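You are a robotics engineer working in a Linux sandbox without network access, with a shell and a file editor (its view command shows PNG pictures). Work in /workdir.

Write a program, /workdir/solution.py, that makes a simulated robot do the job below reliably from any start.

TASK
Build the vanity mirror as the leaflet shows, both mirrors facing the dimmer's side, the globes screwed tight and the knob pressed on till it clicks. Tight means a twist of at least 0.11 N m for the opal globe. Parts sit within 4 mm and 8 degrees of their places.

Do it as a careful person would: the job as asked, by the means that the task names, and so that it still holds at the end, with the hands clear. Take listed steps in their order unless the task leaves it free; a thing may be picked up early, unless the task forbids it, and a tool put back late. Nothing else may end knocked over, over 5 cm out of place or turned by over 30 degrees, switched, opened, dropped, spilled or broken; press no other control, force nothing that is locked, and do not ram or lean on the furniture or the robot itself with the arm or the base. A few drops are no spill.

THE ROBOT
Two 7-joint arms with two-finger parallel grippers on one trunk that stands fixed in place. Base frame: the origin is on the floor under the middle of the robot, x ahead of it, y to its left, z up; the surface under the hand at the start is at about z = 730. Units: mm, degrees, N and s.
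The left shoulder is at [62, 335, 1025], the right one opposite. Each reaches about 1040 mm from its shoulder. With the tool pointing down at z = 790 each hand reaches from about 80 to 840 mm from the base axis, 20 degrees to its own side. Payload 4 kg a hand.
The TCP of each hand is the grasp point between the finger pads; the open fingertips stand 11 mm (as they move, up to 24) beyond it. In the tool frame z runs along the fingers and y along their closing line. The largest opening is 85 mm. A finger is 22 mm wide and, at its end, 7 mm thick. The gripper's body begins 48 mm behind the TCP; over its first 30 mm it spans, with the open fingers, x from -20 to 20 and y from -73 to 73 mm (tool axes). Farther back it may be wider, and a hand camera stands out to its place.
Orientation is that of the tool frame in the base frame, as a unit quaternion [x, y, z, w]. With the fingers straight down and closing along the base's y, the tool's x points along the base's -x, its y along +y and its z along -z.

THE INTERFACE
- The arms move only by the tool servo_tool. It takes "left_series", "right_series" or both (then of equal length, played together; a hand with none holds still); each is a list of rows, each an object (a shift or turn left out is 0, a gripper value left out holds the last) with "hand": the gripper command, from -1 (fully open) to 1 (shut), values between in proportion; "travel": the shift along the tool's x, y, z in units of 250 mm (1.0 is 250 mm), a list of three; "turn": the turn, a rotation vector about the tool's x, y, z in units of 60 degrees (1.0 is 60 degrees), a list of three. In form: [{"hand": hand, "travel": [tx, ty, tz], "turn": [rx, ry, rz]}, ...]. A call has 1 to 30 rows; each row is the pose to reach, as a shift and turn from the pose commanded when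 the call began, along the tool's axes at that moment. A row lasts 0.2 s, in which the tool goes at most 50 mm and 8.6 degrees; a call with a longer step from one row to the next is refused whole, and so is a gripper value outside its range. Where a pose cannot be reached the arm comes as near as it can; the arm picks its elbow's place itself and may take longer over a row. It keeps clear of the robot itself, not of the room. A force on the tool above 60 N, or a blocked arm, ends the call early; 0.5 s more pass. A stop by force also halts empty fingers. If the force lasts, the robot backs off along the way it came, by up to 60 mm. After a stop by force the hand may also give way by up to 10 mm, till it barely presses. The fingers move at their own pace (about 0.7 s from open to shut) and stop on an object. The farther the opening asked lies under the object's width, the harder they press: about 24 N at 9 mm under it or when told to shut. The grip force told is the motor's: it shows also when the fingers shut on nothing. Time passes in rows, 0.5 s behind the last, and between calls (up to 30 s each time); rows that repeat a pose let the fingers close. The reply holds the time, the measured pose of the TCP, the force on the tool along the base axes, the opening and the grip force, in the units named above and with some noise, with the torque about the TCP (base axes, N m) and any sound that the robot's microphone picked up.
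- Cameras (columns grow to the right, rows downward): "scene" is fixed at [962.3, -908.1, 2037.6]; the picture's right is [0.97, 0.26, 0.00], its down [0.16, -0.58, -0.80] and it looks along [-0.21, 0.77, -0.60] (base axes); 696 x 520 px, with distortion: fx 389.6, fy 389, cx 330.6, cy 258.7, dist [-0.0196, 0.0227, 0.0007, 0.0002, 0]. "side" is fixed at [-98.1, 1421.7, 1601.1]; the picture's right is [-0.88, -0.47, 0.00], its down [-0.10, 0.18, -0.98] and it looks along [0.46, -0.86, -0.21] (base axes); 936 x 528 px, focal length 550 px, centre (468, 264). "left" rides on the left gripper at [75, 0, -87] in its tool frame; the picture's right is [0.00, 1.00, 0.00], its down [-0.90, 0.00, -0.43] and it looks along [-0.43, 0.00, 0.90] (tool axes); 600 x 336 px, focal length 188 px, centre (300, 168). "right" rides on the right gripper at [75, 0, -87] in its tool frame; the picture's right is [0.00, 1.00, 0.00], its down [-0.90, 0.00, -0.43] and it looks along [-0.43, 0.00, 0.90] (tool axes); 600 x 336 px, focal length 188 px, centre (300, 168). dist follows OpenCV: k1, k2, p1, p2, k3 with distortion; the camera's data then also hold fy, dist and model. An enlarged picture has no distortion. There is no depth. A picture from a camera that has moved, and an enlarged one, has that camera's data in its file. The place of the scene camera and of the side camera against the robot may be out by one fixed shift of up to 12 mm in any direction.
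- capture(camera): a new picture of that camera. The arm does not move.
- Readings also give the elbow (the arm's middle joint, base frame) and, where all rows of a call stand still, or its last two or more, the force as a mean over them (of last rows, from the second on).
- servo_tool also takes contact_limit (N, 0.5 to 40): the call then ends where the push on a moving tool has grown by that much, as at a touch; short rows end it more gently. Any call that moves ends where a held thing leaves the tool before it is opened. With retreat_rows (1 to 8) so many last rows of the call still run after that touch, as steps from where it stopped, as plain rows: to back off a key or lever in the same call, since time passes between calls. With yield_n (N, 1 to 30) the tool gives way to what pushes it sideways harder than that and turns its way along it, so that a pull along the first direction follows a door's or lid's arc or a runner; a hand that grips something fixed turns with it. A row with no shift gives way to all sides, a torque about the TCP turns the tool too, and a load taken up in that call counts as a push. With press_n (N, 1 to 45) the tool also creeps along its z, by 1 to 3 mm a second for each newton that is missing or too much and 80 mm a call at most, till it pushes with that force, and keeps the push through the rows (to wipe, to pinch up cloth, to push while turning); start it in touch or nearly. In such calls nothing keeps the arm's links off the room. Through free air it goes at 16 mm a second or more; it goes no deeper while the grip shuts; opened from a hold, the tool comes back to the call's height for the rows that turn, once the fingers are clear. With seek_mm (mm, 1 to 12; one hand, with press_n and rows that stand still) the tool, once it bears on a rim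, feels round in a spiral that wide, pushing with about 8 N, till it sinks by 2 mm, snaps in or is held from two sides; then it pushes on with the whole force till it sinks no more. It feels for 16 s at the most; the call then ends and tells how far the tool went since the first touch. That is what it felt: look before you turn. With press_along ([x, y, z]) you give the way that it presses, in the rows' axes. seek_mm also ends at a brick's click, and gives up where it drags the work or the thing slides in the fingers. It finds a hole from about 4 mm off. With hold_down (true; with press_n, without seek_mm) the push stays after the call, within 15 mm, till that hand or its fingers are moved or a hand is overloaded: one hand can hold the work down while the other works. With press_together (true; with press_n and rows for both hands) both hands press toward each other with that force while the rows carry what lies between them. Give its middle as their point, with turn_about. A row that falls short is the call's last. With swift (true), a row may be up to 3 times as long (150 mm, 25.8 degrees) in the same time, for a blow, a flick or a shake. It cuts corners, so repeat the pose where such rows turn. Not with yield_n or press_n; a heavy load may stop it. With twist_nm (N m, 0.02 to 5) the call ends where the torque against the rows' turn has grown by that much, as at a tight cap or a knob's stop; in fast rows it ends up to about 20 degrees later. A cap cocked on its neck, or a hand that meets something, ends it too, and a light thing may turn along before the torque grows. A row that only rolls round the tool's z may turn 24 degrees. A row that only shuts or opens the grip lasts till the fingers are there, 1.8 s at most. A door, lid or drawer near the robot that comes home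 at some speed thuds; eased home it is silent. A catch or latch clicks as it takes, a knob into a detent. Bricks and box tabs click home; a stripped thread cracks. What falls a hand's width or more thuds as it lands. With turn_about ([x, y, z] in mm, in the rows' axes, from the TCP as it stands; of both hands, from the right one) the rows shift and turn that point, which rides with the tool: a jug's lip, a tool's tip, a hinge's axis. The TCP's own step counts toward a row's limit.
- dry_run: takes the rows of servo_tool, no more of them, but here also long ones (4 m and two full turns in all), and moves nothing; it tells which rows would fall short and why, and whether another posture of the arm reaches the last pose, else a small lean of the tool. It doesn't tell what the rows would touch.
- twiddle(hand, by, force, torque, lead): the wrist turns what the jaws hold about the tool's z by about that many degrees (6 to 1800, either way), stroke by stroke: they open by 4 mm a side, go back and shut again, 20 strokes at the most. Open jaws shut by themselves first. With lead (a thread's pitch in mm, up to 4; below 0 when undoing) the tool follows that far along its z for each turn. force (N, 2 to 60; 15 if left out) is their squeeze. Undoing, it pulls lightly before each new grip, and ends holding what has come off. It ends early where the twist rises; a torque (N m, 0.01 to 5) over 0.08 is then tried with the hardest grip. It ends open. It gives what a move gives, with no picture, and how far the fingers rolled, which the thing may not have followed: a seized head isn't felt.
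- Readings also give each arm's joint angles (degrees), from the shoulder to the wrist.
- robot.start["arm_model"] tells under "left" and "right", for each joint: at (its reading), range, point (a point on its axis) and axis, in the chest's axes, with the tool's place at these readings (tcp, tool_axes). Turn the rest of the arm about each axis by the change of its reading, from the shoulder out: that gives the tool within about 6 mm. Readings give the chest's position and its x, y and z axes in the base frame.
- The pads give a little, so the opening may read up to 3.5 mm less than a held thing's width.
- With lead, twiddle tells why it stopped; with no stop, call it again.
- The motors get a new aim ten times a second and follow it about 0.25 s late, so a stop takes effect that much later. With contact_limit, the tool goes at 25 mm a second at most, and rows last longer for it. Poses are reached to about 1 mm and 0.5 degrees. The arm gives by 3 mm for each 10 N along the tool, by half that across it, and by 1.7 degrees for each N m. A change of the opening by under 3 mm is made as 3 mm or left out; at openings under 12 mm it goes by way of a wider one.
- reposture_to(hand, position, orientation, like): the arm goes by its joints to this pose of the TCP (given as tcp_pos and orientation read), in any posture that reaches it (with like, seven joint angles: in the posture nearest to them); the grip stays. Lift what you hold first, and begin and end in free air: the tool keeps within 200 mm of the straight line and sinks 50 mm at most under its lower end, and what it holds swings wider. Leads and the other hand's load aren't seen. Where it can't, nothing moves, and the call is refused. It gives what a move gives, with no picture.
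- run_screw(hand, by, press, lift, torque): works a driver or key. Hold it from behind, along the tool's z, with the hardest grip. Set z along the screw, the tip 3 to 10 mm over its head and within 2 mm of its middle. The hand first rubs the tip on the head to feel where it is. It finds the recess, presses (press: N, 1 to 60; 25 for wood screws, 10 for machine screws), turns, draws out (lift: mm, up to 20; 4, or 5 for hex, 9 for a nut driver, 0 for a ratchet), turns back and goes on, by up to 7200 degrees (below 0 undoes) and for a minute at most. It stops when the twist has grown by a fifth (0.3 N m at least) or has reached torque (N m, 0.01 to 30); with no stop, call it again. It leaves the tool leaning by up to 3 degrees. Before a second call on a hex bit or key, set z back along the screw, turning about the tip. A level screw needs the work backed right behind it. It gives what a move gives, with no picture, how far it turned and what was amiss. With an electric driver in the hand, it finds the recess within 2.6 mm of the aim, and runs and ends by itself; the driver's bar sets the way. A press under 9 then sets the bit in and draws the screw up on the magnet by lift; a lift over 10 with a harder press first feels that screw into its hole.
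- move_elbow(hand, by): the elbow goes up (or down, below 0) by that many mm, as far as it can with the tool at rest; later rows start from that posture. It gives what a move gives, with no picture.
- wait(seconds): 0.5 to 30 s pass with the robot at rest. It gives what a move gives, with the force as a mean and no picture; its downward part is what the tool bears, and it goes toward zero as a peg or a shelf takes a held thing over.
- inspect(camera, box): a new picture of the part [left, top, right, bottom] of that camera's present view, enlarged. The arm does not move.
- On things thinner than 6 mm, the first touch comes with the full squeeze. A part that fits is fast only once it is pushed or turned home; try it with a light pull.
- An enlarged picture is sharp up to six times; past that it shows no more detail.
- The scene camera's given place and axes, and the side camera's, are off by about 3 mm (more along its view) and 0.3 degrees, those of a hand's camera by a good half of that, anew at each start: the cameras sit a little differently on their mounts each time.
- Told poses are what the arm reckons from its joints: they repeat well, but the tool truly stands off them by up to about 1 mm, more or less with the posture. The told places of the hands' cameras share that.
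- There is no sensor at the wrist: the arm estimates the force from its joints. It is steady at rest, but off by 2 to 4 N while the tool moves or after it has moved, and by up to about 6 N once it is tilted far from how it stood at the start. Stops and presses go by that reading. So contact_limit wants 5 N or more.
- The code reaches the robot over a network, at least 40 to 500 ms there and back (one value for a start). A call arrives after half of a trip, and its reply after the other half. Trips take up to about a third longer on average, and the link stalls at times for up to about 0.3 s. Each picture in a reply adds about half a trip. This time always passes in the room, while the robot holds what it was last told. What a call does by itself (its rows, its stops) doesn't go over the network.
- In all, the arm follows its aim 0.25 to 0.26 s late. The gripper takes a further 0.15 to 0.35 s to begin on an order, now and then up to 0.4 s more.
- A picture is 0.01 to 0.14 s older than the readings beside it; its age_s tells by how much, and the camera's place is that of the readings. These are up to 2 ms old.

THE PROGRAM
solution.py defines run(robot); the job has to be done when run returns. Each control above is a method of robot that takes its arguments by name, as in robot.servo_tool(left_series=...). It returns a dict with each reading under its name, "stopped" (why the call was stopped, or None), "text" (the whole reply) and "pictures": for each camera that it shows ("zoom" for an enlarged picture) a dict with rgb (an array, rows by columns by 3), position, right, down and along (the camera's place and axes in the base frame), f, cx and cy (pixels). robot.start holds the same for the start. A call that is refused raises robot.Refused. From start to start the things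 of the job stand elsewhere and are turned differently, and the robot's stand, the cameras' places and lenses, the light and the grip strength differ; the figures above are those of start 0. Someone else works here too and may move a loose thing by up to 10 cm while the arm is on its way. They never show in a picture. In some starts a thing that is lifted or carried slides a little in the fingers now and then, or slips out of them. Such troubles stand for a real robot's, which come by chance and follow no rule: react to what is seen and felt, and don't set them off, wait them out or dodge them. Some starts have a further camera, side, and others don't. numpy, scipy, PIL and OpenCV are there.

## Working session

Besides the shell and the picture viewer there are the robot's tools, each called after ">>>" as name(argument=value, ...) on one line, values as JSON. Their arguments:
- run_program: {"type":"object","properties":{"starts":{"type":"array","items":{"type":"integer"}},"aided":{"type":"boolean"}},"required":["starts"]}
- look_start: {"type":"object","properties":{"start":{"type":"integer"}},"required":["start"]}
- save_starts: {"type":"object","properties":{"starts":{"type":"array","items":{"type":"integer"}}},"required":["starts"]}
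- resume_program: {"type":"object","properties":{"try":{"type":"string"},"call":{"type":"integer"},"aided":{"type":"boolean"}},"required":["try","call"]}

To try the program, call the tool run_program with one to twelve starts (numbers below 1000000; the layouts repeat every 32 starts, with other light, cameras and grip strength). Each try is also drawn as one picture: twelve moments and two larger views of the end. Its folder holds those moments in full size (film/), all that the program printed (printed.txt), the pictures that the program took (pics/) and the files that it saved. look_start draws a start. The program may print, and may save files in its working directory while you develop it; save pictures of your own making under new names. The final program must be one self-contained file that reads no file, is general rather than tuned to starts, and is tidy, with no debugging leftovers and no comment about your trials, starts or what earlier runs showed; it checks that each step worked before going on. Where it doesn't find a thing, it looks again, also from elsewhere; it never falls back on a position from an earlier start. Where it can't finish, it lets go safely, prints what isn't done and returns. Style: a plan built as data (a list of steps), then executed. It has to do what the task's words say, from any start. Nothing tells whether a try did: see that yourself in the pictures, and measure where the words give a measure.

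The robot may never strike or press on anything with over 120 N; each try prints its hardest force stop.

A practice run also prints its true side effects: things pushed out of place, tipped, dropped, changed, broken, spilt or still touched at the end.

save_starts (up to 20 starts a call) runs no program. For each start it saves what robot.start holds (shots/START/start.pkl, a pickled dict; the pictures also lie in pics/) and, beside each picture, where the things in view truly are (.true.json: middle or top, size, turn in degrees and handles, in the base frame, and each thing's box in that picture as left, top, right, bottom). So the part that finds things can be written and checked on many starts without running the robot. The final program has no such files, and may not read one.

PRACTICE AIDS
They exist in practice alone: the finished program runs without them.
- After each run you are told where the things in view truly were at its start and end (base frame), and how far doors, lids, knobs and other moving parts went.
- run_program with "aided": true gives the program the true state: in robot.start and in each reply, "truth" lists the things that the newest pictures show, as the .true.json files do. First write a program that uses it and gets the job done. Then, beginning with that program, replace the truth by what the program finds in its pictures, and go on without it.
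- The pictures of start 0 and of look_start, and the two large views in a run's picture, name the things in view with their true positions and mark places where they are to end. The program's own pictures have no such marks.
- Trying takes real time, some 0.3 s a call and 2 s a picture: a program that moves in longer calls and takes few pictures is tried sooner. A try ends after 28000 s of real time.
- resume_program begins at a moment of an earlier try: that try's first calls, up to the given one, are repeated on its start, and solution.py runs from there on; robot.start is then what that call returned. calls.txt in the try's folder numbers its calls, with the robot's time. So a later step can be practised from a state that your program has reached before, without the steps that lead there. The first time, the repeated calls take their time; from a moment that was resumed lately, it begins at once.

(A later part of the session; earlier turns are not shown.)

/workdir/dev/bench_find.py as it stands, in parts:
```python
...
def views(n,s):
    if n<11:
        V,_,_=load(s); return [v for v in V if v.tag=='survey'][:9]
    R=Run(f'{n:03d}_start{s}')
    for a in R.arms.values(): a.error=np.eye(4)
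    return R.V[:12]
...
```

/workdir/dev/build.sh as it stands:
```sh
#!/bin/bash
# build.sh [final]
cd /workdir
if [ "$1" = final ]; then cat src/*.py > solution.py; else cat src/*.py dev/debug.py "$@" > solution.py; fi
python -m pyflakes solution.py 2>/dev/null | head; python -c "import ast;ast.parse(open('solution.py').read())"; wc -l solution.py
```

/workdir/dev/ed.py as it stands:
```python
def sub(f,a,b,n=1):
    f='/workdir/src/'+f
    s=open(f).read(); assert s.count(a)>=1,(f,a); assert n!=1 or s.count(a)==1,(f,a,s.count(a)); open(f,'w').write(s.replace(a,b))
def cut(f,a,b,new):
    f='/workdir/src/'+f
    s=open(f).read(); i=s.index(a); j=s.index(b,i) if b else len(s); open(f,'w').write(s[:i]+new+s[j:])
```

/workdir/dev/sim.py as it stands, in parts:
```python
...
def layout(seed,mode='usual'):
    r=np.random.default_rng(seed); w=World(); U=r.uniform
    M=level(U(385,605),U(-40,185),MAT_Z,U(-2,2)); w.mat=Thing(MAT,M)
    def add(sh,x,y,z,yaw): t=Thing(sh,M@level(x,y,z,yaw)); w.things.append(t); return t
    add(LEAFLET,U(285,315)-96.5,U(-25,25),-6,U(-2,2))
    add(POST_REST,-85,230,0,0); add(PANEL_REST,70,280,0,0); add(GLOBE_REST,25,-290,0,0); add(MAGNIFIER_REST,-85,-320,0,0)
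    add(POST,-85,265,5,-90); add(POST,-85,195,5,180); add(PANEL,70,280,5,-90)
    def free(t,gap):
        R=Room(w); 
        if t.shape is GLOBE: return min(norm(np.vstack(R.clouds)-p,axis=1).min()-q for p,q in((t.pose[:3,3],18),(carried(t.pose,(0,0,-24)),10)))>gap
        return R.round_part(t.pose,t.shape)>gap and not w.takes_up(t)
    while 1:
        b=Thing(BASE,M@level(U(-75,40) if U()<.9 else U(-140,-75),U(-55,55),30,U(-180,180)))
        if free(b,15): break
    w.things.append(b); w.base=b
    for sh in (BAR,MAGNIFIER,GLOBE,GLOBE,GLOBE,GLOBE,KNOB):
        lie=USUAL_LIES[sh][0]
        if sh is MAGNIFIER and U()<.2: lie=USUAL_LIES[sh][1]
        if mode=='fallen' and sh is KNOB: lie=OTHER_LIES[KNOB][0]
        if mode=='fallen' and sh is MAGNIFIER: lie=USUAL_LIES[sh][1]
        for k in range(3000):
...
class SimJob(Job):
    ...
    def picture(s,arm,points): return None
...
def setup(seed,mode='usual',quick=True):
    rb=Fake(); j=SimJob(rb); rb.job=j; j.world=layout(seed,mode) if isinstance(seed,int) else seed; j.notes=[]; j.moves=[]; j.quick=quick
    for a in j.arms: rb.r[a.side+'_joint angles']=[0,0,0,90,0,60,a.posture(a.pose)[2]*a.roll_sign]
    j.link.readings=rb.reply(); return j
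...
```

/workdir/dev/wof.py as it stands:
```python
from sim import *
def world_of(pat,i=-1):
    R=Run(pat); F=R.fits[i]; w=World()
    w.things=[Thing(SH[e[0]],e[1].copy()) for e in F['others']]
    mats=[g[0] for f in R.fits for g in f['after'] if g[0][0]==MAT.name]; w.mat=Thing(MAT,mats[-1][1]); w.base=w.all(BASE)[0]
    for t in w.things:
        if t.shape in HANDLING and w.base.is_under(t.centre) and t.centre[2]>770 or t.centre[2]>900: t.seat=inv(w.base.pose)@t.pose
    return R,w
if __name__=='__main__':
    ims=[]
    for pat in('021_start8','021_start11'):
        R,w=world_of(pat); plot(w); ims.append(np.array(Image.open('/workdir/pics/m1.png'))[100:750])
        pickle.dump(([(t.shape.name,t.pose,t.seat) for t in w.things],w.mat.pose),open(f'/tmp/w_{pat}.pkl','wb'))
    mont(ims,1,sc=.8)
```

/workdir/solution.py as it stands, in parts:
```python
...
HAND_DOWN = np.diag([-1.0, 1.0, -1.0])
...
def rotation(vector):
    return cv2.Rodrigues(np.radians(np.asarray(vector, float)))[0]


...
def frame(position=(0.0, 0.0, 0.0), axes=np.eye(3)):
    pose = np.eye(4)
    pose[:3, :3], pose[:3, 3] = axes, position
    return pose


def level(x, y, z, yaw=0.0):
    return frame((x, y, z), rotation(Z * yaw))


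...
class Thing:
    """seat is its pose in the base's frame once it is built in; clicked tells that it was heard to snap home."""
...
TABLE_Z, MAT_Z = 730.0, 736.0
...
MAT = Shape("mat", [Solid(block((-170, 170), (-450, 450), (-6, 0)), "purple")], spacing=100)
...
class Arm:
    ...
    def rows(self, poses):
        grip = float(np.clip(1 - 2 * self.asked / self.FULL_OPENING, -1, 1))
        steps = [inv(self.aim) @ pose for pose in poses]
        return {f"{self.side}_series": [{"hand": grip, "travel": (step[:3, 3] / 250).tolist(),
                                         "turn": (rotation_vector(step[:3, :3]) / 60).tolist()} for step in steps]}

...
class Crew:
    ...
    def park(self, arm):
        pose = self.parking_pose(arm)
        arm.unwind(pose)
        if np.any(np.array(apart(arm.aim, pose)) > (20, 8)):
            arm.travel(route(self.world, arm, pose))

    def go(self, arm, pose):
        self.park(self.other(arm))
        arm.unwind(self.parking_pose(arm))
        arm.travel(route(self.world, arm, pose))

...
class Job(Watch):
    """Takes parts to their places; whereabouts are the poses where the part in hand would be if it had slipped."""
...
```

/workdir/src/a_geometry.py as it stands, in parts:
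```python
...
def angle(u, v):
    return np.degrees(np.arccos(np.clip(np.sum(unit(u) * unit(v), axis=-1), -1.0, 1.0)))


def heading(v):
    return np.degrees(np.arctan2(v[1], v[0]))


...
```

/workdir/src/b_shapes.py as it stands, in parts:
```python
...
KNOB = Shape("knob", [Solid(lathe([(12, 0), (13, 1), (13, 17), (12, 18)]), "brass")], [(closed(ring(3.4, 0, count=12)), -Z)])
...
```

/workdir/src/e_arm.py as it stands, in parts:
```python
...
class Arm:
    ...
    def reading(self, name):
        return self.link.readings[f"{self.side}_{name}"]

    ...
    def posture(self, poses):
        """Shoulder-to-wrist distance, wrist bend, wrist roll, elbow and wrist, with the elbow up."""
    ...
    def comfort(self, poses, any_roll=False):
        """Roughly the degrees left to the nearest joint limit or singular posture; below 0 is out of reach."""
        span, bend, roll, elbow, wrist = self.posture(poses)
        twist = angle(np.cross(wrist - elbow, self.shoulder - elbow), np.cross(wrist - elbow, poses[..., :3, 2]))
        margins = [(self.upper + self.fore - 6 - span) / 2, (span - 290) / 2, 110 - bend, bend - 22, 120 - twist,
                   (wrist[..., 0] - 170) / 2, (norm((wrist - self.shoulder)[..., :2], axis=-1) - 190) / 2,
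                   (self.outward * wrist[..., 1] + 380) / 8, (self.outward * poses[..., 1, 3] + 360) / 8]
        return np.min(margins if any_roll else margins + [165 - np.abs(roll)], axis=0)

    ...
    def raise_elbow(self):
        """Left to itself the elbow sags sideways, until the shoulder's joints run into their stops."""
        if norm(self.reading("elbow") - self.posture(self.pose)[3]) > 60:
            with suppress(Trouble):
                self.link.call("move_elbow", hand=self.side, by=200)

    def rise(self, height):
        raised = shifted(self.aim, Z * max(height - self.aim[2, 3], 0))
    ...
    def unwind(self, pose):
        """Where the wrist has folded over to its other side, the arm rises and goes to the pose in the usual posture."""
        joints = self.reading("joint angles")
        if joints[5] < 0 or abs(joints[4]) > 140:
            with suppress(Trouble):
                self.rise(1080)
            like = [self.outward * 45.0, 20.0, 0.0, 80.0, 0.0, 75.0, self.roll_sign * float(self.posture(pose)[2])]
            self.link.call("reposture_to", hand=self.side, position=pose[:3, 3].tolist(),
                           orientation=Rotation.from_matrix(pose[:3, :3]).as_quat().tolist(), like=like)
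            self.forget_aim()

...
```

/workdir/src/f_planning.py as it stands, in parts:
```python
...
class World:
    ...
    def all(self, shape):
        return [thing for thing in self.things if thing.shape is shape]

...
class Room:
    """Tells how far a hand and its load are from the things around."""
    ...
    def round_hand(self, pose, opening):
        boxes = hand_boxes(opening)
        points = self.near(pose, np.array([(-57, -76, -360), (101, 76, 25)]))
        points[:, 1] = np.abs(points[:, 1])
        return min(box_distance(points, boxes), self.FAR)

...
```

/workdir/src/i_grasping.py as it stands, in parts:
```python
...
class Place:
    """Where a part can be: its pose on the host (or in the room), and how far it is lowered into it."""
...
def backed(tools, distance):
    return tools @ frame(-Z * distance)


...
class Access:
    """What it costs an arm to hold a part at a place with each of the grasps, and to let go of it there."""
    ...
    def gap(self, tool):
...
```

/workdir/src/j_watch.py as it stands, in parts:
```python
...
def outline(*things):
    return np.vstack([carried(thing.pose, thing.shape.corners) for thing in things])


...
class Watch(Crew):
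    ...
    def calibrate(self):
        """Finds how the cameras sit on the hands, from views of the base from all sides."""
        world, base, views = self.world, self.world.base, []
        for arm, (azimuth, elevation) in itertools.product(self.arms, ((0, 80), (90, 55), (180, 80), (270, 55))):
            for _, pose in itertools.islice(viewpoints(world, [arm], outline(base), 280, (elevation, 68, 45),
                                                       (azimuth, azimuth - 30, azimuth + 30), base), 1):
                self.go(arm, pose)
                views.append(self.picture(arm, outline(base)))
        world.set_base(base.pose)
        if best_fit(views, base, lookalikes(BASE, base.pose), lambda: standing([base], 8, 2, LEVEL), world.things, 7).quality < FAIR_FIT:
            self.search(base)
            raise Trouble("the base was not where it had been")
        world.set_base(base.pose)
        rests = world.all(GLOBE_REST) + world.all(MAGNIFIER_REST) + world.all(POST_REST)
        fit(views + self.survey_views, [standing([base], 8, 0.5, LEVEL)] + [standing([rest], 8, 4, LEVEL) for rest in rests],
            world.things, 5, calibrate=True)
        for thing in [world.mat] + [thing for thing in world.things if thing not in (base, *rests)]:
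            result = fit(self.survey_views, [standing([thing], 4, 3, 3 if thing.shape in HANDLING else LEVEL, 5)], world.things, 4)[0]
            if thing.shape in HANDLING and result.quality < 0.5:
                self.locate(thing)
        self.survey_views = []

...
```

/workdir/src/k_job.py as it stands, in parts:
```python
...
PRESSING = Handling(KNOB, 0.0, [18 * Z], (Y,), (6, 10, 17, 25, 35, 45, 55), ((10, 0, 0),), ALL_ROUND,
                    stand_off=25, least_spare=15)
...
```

```bash
cd /workdir; export PYTHONPATH=$PYTHONPATH:/workdir/dev; dev/build.sh; cat > /tmp/t1.py <<'E'
from wof import *
R,w=world_of('026_start12'); j=setup(w)
knob=w.all(KNOB)[0]; print(ps(knob.pose),ps(w.base.pose),[(t.shape.name,np.round(t.centre)) for t in w.things if t.seat is not None])
room=Room(w,[knob]); place=Place(None,knob.pose)
H=PRESSING
print(len(H.grasps))
for arm in j.arms:
    A=Access(room,arm,H,place,H.grasps)
    out=[]
    for i in range(len(H.grasps)):
        for k in range(24):
            T=A.tools[i,k]
            c=min(arm.comfort(T),arm.comfort(backed(T,25)))
            g=A.gap(T)
            out.append((min(c,g),c,g,room.round_hand(T,15),room.round_hand(T,0),angle(T[:3,2],-Z),heading(T[:3,2]),heading(T[:3,0]),np.round(arm.posture(T)[4])))
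    out.sort(key=lambda e:-e[0])
    for o in out[:5]: print(arm.side,np.round(o[:8],1),o[8])
    out.sort(key=lambda e:-e[2])
    for o in out[:3]: print(' bygap',arm.side,np.round(o[:8],1),o[8])
E
python /tmp/t1.py; sed -n 549,572p runs/026_start12/debug.txt | cut -c1-200; tail -12 runs/026_start12/joints.txt | cut -c1-150
```

```text
2163 solution.py
[265.   -6.8 767.7] yaw 178.2 tilt 0.4 [296.1  47.1 766. ] yaw -91.7 tilt 0.1 [('light bar', array([318.,  47., 910.])), ('mirror panel', array([318.,  47., 830.])), ('globe', array([321., 152., 941.])), ('globe', array([315., -58., 941.])), ('globe', array([317.,  12., 941.])), ('globe', array([319.,  82., 941.])), ('post', array([315., -53., 825.])), ('knob', array([265.,  -7., 777.])), ('post', array([321., 146., 825.])), ('magnifier', array([268., 103., 791.]))]
26
left [ -0.3   6.6  -0.3  -0.3  -0.3   6.1   2.  178.2] [ 220.   -8. 1116.]
left [ -0.5  -0.5   2.2   2.2   2.2  17.1  -0.5 178.1] [ 176.   -6. 1108.]
left [ -0.5  -0.5   2.2   2.2   2.2  17.1  -0.5 178.1] [ 176.   -6. 1108.]
left [  -1.1    0.8   -1.1   -1.1   -1.1   17.2   14.4 -166.9] [ 179.  -29. 1107.]
left [  -1.1    0.8   -1.1   -1.1   -1.1   17.2   14.4 -166.9] [ 179.  -29. 1107.]
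 bygap left [ -22.2  -22.2    9.1    9.1    8.1   25.2   14.  -166.9] [ 136.  -39. 1092.]
 bygap left [ -22.2  -22.2    9.1    9.1    8.1   25.2   14.  -166.9] [ 136.  -39. 1092.]
 bygap left [-36.8 -36.8   9.1   9.1   8.   34.9 -31.2 -32. ] [ 109.   88. 1065.]
right [ -0.3   4.6  -0.3  -0.3  -0.3   6.1   2.  178.2] [ 220.   -8. 1116.]
right [ -0.5  -0.5   2.2   2.2   2.2  17.1  -0.5 178.1] [ 176.   -6. 1108.]
right [ -0.5  -0.5   2.2   2.2   2.2  17.1  -0.5 178.1] [ 176.   -6. 1108.]
right [ -1.    1.5  -1.   -1.   -1.   17.  -15.4 163.1] [ 180.   16. 1108.]
right [ -1.    1.5  -1.   -1.   -1.   17.  -15.4 163.1] [ 180.   16. 1108.]
 bygap right [ -22.2  -22.2    9.1    9.1    8.1   25.2   14.  -166.9] [ 136.  -39. 1092.]
 bygap right [ -22.2  -22.2    9.1    9.1    8.1   25.2   14.  -166.9] [ 136.  -39. 1092.]
 bygap right [-36.8 -36.8   9.1   9.1   8.   34.9 -31.2 -32. ] [ 109.   88. 1065.]
1149   plan knob [ 302. -319.  745.] cost 26.2 cpu 17.1 left direct lean 10 tilt 10
1149 pick_up (call 576) knob 
1180     fit#1058 v249+1 knob s93 e0.91 m0.50 q0.83 302.3,-319.3,736.1 y148.2 t0.0 mv 0.5/0.1 T -0.7,-0.3,0.1 y-153 t0
1183     fit#1059 v250+1 knob s94 e0.88 m0.50 q0.79 302.7,-319.3,736.2 y148.1 t0.0 mv 0.4/0.2 T -0.3,-0.3,0.2 y-153 t0
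1186 put_down (call 587) left 
1200 sight (call 593) left 
1200     best#1060+5 v251+3 knob s253 e0.89 m0.50 q0.84 263.4,-6.2,813.2 y178.7 t0.8 mv 1.4/0.7 T 0.3,-0.2,0.2 y-64 t0
1200     fit#1065 v251+3 knob s254 e0.88 m0.50 q0.82 263.4,-6.2,813.3 y178.4 t1.6 mv 0.1/0.9 T 0.1,-0.3,0.3 y-64 t0
1200     fit#1065 v251+3 base s3287 e0.77 m0.80 q0.67 295.7,47.0,766.3 y-91.7 t0.1 mv 1.4/0.3 T -0.3,-1.0,0.8 y-92 t0
1203 sight (call 598) left 
1203     best#1066+5 v254+3 knob s250 e0.87 m0.50 q0.83 263.9,-6.9,785.1 y178.6 t0.2 mv 0.6/0.2 T -0.1,0.1,1.1 y-64 t1
1203     fit#1071 v254+3 knob s252 e0.85 m0.50 q0.80 264.1,-7.1,784.9 y178.3 t0.8 mv 0.4/0.8 T -0.0,-0.1,0.9 y-64 t1
1203     fit#1071 v254+3 base s2707 e0.76 m0.80 q0.65 295.9,47.2,766.2 y-91.7 t0.1 mv 0.4/0.1 T -0.1,-0.8,0.7 y-92 t0
1203 lower (call 601) left  
1207 sight (call 603) left 
1207     best#1072+5 v257+3 knob s251 e0.84 m0.50 q0.79 264.7,-6.7,768.4 y178.1 t0.5 mv 0.2/0.3 T -0.3,-0.7,0.4 y-64 t2
1207     fit#1077 v257+3 knob s250 e0.83 m0.50 q0.78 264.9,-6.7,768.2 y178.0 t0.7 mv 0.2/0.5 T -0.2,-0.8,0.2 y-64 t2
1207     fit#1077 v257+3 base s2375 e0.77 m0.84 q0.67 295.9,47.4,766.2 y-91.8 t0.1 mv 0.3/0.1 T -0.1,-0.6,0.7 y-92 t0
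1207 let_go (call 606) left
1210 check_seat (call 608) knob 
1210     best#1078+2 v260+2 knob s196 e0.88 m0.50 q0.80 264.7,-6.9,768.1 y178.2 t0.2 mv 0.5/0.2 T 0.7,-0.9,0.1 y-63 t0
1210     fit#1080 v260+2 knob s196 e0.88 m0.50 q0.80 265.0,-6.8,767.7 y178.2 t0.4 mv 0.6/0.2 T 1.0,-0.9,-0.3 y-63 t0
1210     fit#1080 v260+2 base s3110 e0.80 m0.79 q0.70 296.1,47.1,766.0 y-91.7 t0.1 mv 0.4/0.1 T 0.1,-1.0,0.5 y-92 t0
1210 press_home (call 610) 
592 servo_tool left [47.8, 28.5, -26.4, 119.0, 37.5, 37.4, 79.6] model 380 32 99 eoff 74 251.6,-5.4,840.9 y178.7 t169.9
593 move_elbow left [56.9, 26.6, -14.1, 119.3, 28.8, 34.1, 88.0] model 380 32 99 eoff 41 251.7,-5.8,841.1 y178.8 t169.8
597 servo_tool left [54.3, 26.9, -15.6, 119.0, 27.1, 33.8, 90.6] model 382 31 103 eoff 45 252.8,-6.7,839.8 y178.9 t171.2
598 servo_tool left [56.4, 30.2, -13.0, 120.5, 30.3, 29.0, 87.2] model 374 26 100 eoff 41 253.0,-6.0,812.9 y178.9 t171.2
602 servo_tool left [55.6, 30.8, -13.2, 120.6, 30.2, 28.5, 87.7] model 373 26 101 eoff 42 253.7,-5.3,809.0 y178.9 t171.7
603 servo_tool left [57.1, 32.5, -11.6, 121.1, 31.8, 26.2, 85.9] model 371 24 99 eoff 40 253.7,-6.1,796.3 y178.9 t171.6
607 servo_tool left [56.3, 32.7, -12.1, 121.0, 31.5, 26.2, 86.6] model 371 23 100 eoff 41 254.0,-5.7,795.0 y178.9 t172.0
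608 servo_tool left [53.3, 27.5, -16.8, 119.6, 27.5, 33.1, 90.0] model 379 30 104 eoff 48 248.2,-4.8,834.8 y178.9 t172.0
611 servo_tool left [51.7, 20.7, -19.6, 116.3, 20.8, 42.4, 96.0] model 395 41 106 eoff 45 240.4,-4.0,889.7 y178.9 t172.0
612 servo_tool left [12.7, -9.8, 7.5, 116.7, -7.2, 71.9, 85.3] model 397 72 87 eoff 16 292.9,269.9,1041.1 y-88.5 t171.8
613 servo_tool left [-25.8, 24.4, 44.8, 74.4, -23.0, 106.7, 61.4] model 594 102 46 eoff 77 330.6,599.5,1101.7 y5.8 t160.3
614 move_elbow left [-31.7, 22.7, 34.5, 74.3, -20.1, 105.1, 57.6] model 593 102 46 eoff 56 330.7,599.1,1101.2 y5.8 t160.2
```

```bash
cd /workdir; cat > dev/ex5.py <<'E'

def run(robot):
    job=Job(robot); L,Rr=job.arms
    job.world.mat=Thing(MAT,level(500,0,MAT_Z,0))
    job.park(Rr)
    for x,y in((270,0),(230,-60),(230,100),(230,250)):
        P=frame(np.array([x+30,y,1000.]),HAND_DOWN)
        job.go(L,P)
        poses=[frame(np.array([x,y,800.]),rotation(-Y*t)@HAND_DOWN) for t in range(0,46,5)]
        r=robot.dry_run(**L.rows(poses))
        print(x,y,[int(L.posture(p)[4][0]) for p in poses],[int(L.posture(p)[1]) for p in poses],[int(L.comfort(p)) for p in poses]); print(r['text'][:900])
E
cat src/*.py dev/ex5.py > solution.py
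```

```text
(no output)
```

>>> run_program(starts=[12], aided=true)

```text
start 12: the program ran to its end; ended at 19 s after 13 calls; force stops 0; side effects: none; picture: runs/027_start12/film.png
truly, at the start (base frame, mm): vanity mirror base middle [296.0, 47.0, 756.0], turned -92.0 degrees; grooved post middle [352.0, 355.0, 822.0], turned -90.0 degrees; grooved post middle [351.0, 285.0, 822.0], turned 180.0 degrees; mirror panel middle [507.0, 369.0, 804.0], turned -90.0 degrees; light bar middle [562.0, -282.0, 752.0], turned 94.0 degrees; round magnifier middle [529.0, -46.0, 777.0], turned 7.0 degrees; opal globe middle [336.0, -139.0, 750.0], turned 167.0 degrees; opal globe middle [541.0, -427.0, 744.0], turned 98.0 degrees; opal globe middle [466.0, -26.0, 750.0], turned 64.0 degrees; opal globe middle [670.0, -204.0, 744.0], turned 4.0 degrees; dimmer knob middle [303.0, -319.0, 745.0], turned -153.0 degrees; oak globe rest middle [459.0, -201.0, 745.0], turned -90.0 degrees; purple work mat middle [435.0, 89.0, 733.0], turned -90.0 degrees; oak magnifier rest middle [349.0, -230.0, 747.0], turned -90.0 degrees; vanity mirror leaflet middle [733.0, 99.0, 863.0], turned -91.0 degrees; oak post rest middle [351.0, 320.0, 748.0], turned -90.0 degrees
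truly, at the end (base frame, mm): vanity mirror base middle [296.0, 47.0, 756.0], turned -92.0 degrees; grooved post middle [352.0, 355.0, 822.0], turned -90.0 degrees; grooved post middle [351.0, 285.0, 822.0], turned 180.0 degrees; mirror panel middle [507.0, 369.0, 804.0], turned -90.0 degrees; light bar middle [562.0, -282.0, 752.0], turned 94.0 degrees; round magnifier middle [529.0, -46.0, 777.0], turned 7.0 degrees; opal globe middle [336.0, -139.0, 750.0], turned 167.0 degrees; opal globe middle [541.0, -427.0, 744.0], turned 98.0 degrees; opal globe middle [466.0, -26.0, 750.0], turned 64.0 degrees; opal globe middle [670.0, -204.0, 744.0], turned 4.0 degrees; dimmer knob middle [303.0, -319.0, 745.0], turned -153.0 degrees; oak post rest middle [351.0, 320.0, 748.0], turned -90.0 degrees; purple work mat middle [435.0, 89.0, 733.0], turned -90.0 degrees; oak mirror rest middle [507.0, 369.0, 747.0], turned -90.0 degrees
270 0 [270, 243, 216, 189, 164, 139, 115, 92, 71, 51] [31, 27, 24, 23, 25, 27, 31, 36, 40, 45] [9, 5, 2, 1, -2, -15, -27, -38, -49, -59]
every row is in reach
230 -60 [230, 203, 176, 149, 124, 99, 75, 52, 31, 11] [35, 32, 30, 30, 31, 33, 37, 40, 45, 49] [13, 10, 3, -10, -22, -35, -47, -58, -69, -79]
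every row is in reach
230 100 [230, 203, 176, 149, 124, 99, 75, 52, 31, 11] [19, 15, 14, 15, 19, 24, 29, 34, 39, 43] [-2, -6, -10, -16, -22, -35, -47, -58, -69, -79]
every row is in reach
230 250 [230, 203, 176, 149, 124, 99, 75, 52, 31, 11] [8, 2, 10, 22, 38, 71, 71, 70, 70, 71] [-41, -53, -63, -74, -84, -92, -98, -102, -102, -98]
left hand would fall short: row 1, 2, 3, 4, 5, 6, 7, 8, 9, 10 (row 1: joint 4 at its end (1 is at the shoulder); short by 57.0 mm and 0.0 degrees; no clear posture reaches the last pose from here; it does with the tool turned by [21.0, 0.0, 21.0] degrees about the base axes)
```

View /workdir/runs/027_start12/film.png

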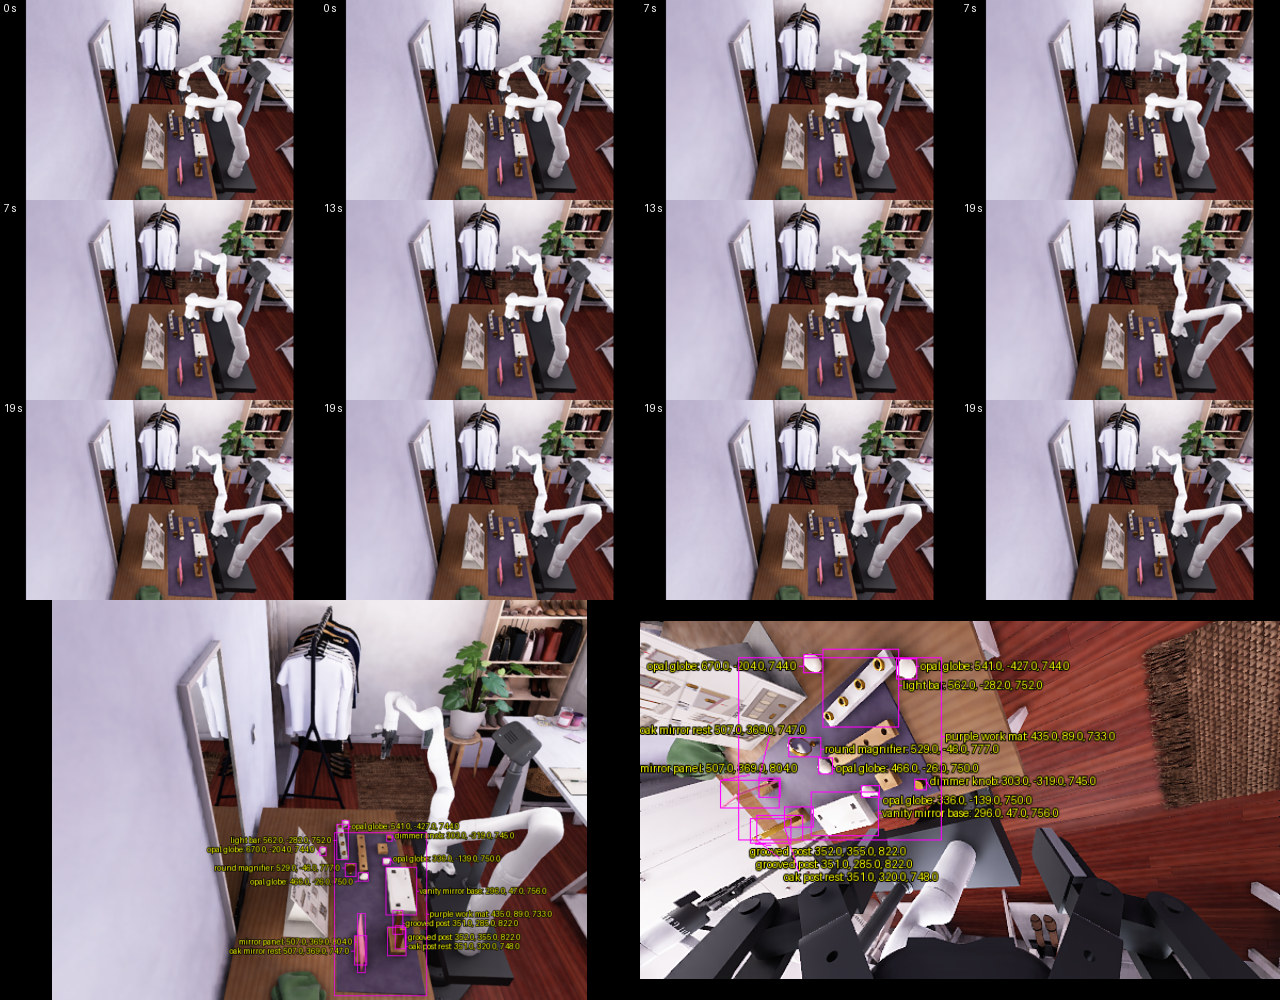

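```bash
cd /workdir; export PYTHONPATH=$PYTHONPATH:/workdir/dev; python - <<'E'
from ed import *
sub('e_arm.py','''                   (wrist[..., 0] - 170) / 2, (norm((wrist - self.shoulder)[..., :2], axis=-1) - 190) / 2,
''','''                   (wrist[..., 0] - 90) / 2,
                   *((norm(wrist[..., :2] - self.shoulder[:2] * (1, side), axis=-1) - 190) / 2 for side in (1, -1)),
''')
sub('e_arm.py','''        """Where the wrist has folded over to its other side, the arm rises and goes to the pose in the usual posture."""
        joints = self.reading("joint angles")
        if joints[5] < 0 or abs(joints[4]) > 140:''','''        """Where shoulder or wrist has folded over, the arm rises and goes to the pose in the usual posture."""
        joints = self.reading("joint angles")
        if abs(joints[2]) > 95 or abs(joints[4]) > 140 or joints[5] < 0:''')
sub('e_arm.py','like = [self.outward * 45.0, 20.0, 0.0, 80.0, 0.0, 75.0,','like = [-45.0, 20.0, 0.0, 80.0, 0.0, 95.0,')
sub('j_watch.py','''                self.go(arm, pose)
                views.append(self.picture(arm, outline(base)))
''','''                with suppress(Trouble):
                    self.go(arm, pose)
                    views.append(self.picture(arm, outline(base)))
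''')
E
dev/build.sh; python /tmp/t1.py | head -4
sed -i 's/U(-75,40) if U()<.9 else U(-140,-75)/U(-75,40) if U()<(0 if seed>=1000 else .9) else U(-145,-75)/; s/M=level(U(385,605),/M=level(U(385,605 if seed<1000 else 450),/' dev/sim.py
(timeout 550 python dev/sim.py 1000 1020 usual > /tmp/s1.txt &  timeout 550 python dev/sim.py 1020 1040 usual > /tmp/s2.txt; wait); cat /tmp/s1.txt /tmp/s2.txt | cut -c1-220
```

```text
2165 solution.py
[265.   -6.8 767.7] yaw 178.2 tilt 0.4 [296.1  47.1 766. ] yaw -91.7 tilt 0.1 [('light bar', array([318.,  47., 910.])), ('mirror panel', array([318.,  47., 830.])), ('globe', array([321., 152., 941.])), ('globe', array([315., -58., 941.])), ('globe', array([317.,  12., 941.])), ('globe', array([319.,  82., 941.])), ('post', array([315., -53., 825.])), ('knob', array([265.,  -7., 777.])), ('post', array([321., 146., 825.])), ('magnifier', array([268., 103., 791.]))]
26
left [   9.1   14.8    9.1    9.1    8.1   25.2   14.  -166.9] [ 136.  -39. 1092.]
left [   9.1   14.8    9.1    9.1    8.1   25.2   14.  -166.9] [ 136.  -39. 1092.]
1000 ok | post0 post15 mirr0 ligh45 glob35 glob70 glob20 glob72 magn25 knob25 | [] 19s 572
1001 ok | post0 post0 mirr0 ligh0 glob35 glob35 glob70 glob54 magn>rest63 magn25 knob25 | [] 9s 613
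1002 ok | post0 post0 mirr0 ligh0 glob35 glob70 glob70 glob54 magn>mat17 magn25 knob17 | [] 19s 609
1003 ok | post0 post0 mirr0 ligh0 glob20 glob50 glob35 glob>mat100 glob20 magn34 knob17 | [] 22s 609
1004 ok | post0 post0 mirr0 ligh0 glob50 glob42 glob35 glob>mat70 glob20 magn25 knob17 | [] 25s 607
1005 ok | post15 post15 mirr0 ligh0 glob70 LEAN glob35 glob50 glob42 magn>rest0 magn29 knob25 | [] 20s 614
1006 ok | post15 post0 mirr0 ligh0 glob50 glob35 glob72 glob42 magn34 knob25 | [] 21s 571
1007 ok | post0 post0 mirr0 ligh30 glob50 glob50 glob54 glob48 magn17 knob35 | [] 18s 570
1008 ok | post15 post0 mirr0 ligh0 glob20 LEAN glob35 glob70 glob70 magn47 knob17 | [] 20s 567
1009 ok | post0 post0 mirr0 ligh0 glob20 glob50 glob35 glob70 magn>rest0 magn25 knob25 | [] 12s 614
1010 ok | post0 post15 mirr0 ligh0 glob50 glob70 glob72 glob>mat100 glob35 magn>rest60 magn25 knob17 | [] 21s 653
1011 ok | post0 post0 mirr0 ligh0 glob50 glob70 glob70 glob54 magn25 knob17 | [] 20s 568
1012 ok | post0 post0 mirr0 ligh0 glob70 glob20 glob70 glob72 magn25 knob17 | [] 14s 570
1013 ok | post0 post0 mirr0 ligh0 glob35 glob70 glob70 glob72 magn25 knob25 | [] 10s 568
1014 ok | post0 post0 mirr0 ligh0 glob70 glob42 glob54 glob54 magn35 knob17 | [] 8s 569
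1015 ok | post0 post0 mirr0 ligh15 glob20 glob35 glob50 glob35 magn17 knob25 | [] 21s 572
1016 ok | post0 post0 mirr0 ligh0 glob35 glob70 glob70 glob72 magn>rest63 magn17 knob17 | [] 21s 614
1017 ok | post0 post0 mirr0 ligh0 glob35 glob35 glob72 glob72 magn17 knob17 | [] 26s 569
1018 ok | post0 post0 mirr0 ligh15 glob20 glob70 glob70 glob70 magn25 knob17 | [] 16s 569
1019 ok | post0 post0 mirr0 ligh15 glob20 glob50 glob35 glob72 magn34 knob25 | [] 10s 571
1020 ok | post0 post0 mirr0 ligh0 glob50 glob70 glob50 glob54 magn34 knob25 | [] 18s 570
1021 ok | post0 post0 mirr0 ligh0 glob50 glob35 glob20 glob55 magn25 knob17 | [] 26s 568
1022 ok | post0 post15 mirr0 ligh0 glob50 glob20 glob54 glob72 magn25 knob17 | [] 9s 569
1023 ok | post15 post0 mirr0 ligh15 glob20 glob70 glob70 glob54 magn17 knob25 | [] 22s 570
1024 ok | post0 post0 mirr0 ligh0 glob35 glob70 glob70 glob70 magn>rest0 magn25 knob25 | [] 25s 615
1025 ok | post0 post15 mirr0 ligh0 glob35 glob70 glob70 glob50 magn25 knob17 | [] 15s 568
1026 ok | post15 post0 mirr0 ligh0 glob50 LEAN glob50 glob54 glob72 magn29 knob25 | [] 21s 569
1027 ok | post0 post15 mirr0 ligh0 glob35 glob35 glob70 glob70 magn>mat60 magn25 knob25 | [] 17s 609
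1028 ok | post0 post0 mirr0 ligh0 glob35 glob54 glob72 glob54 magn>rest35 magn25 knob25 | [] 27s 615
1029 ok | post0 post0 mirr0 ligh0 glob35 glob70 glob50 glob48 magn25 knob17 | [] 26s 569
1030 ok | post0 post0 mirr0 ligh0 glob35 glob54 glob50 glob72 magn10 knob25 | [] 35s 572
1031 ok | post0 post15 mirr0 ligh0 glob20 glob35 glob35 glob35 magn>rest17 magn25 knob17 | [] 17s 618
1032 ok | post0 post0 mirr0 ligh0 glob20 glob72 glob50 glob70 magn25 knob25 | [] 24s 567
1033 ok | post0 post0 mirr0 ligh15 glob20 glob20 glob35 glob70 magn>rest60 magn10 knob25 | [] 23s 616
1034 ok | post0 post0 mirr0 ligh15 glob20 glob50 glob70 glob48 magn25 knob17 | [] 29s 570
1035 ok | post0 post0 mirr0 ligh0 glob20 glob20 glob20 glob35 magn17 knob25 | [] 18s 570
1036 ok | post0 post15 mirr0 ligh0 glob35 glob50 glob50 glob>mat85 glob35 magn25 knob17 | [] 20s 603
1037 ok | post0 post0 mirr0 ligh15 glob50 glob20 glob70 glob54 magn>rest0 magn25 knob17 | [] 24s 615
1038 ok | post0 post0 mirr0 ligh0 glob35 glob50 glob50 glob54 magn25 knob17 | [] 16s 568
1039 ok | post0 post0 mirr0 ligh0 glob35 glob50 glob35 glob50 magn63 knob25 | [] 24s 571
```

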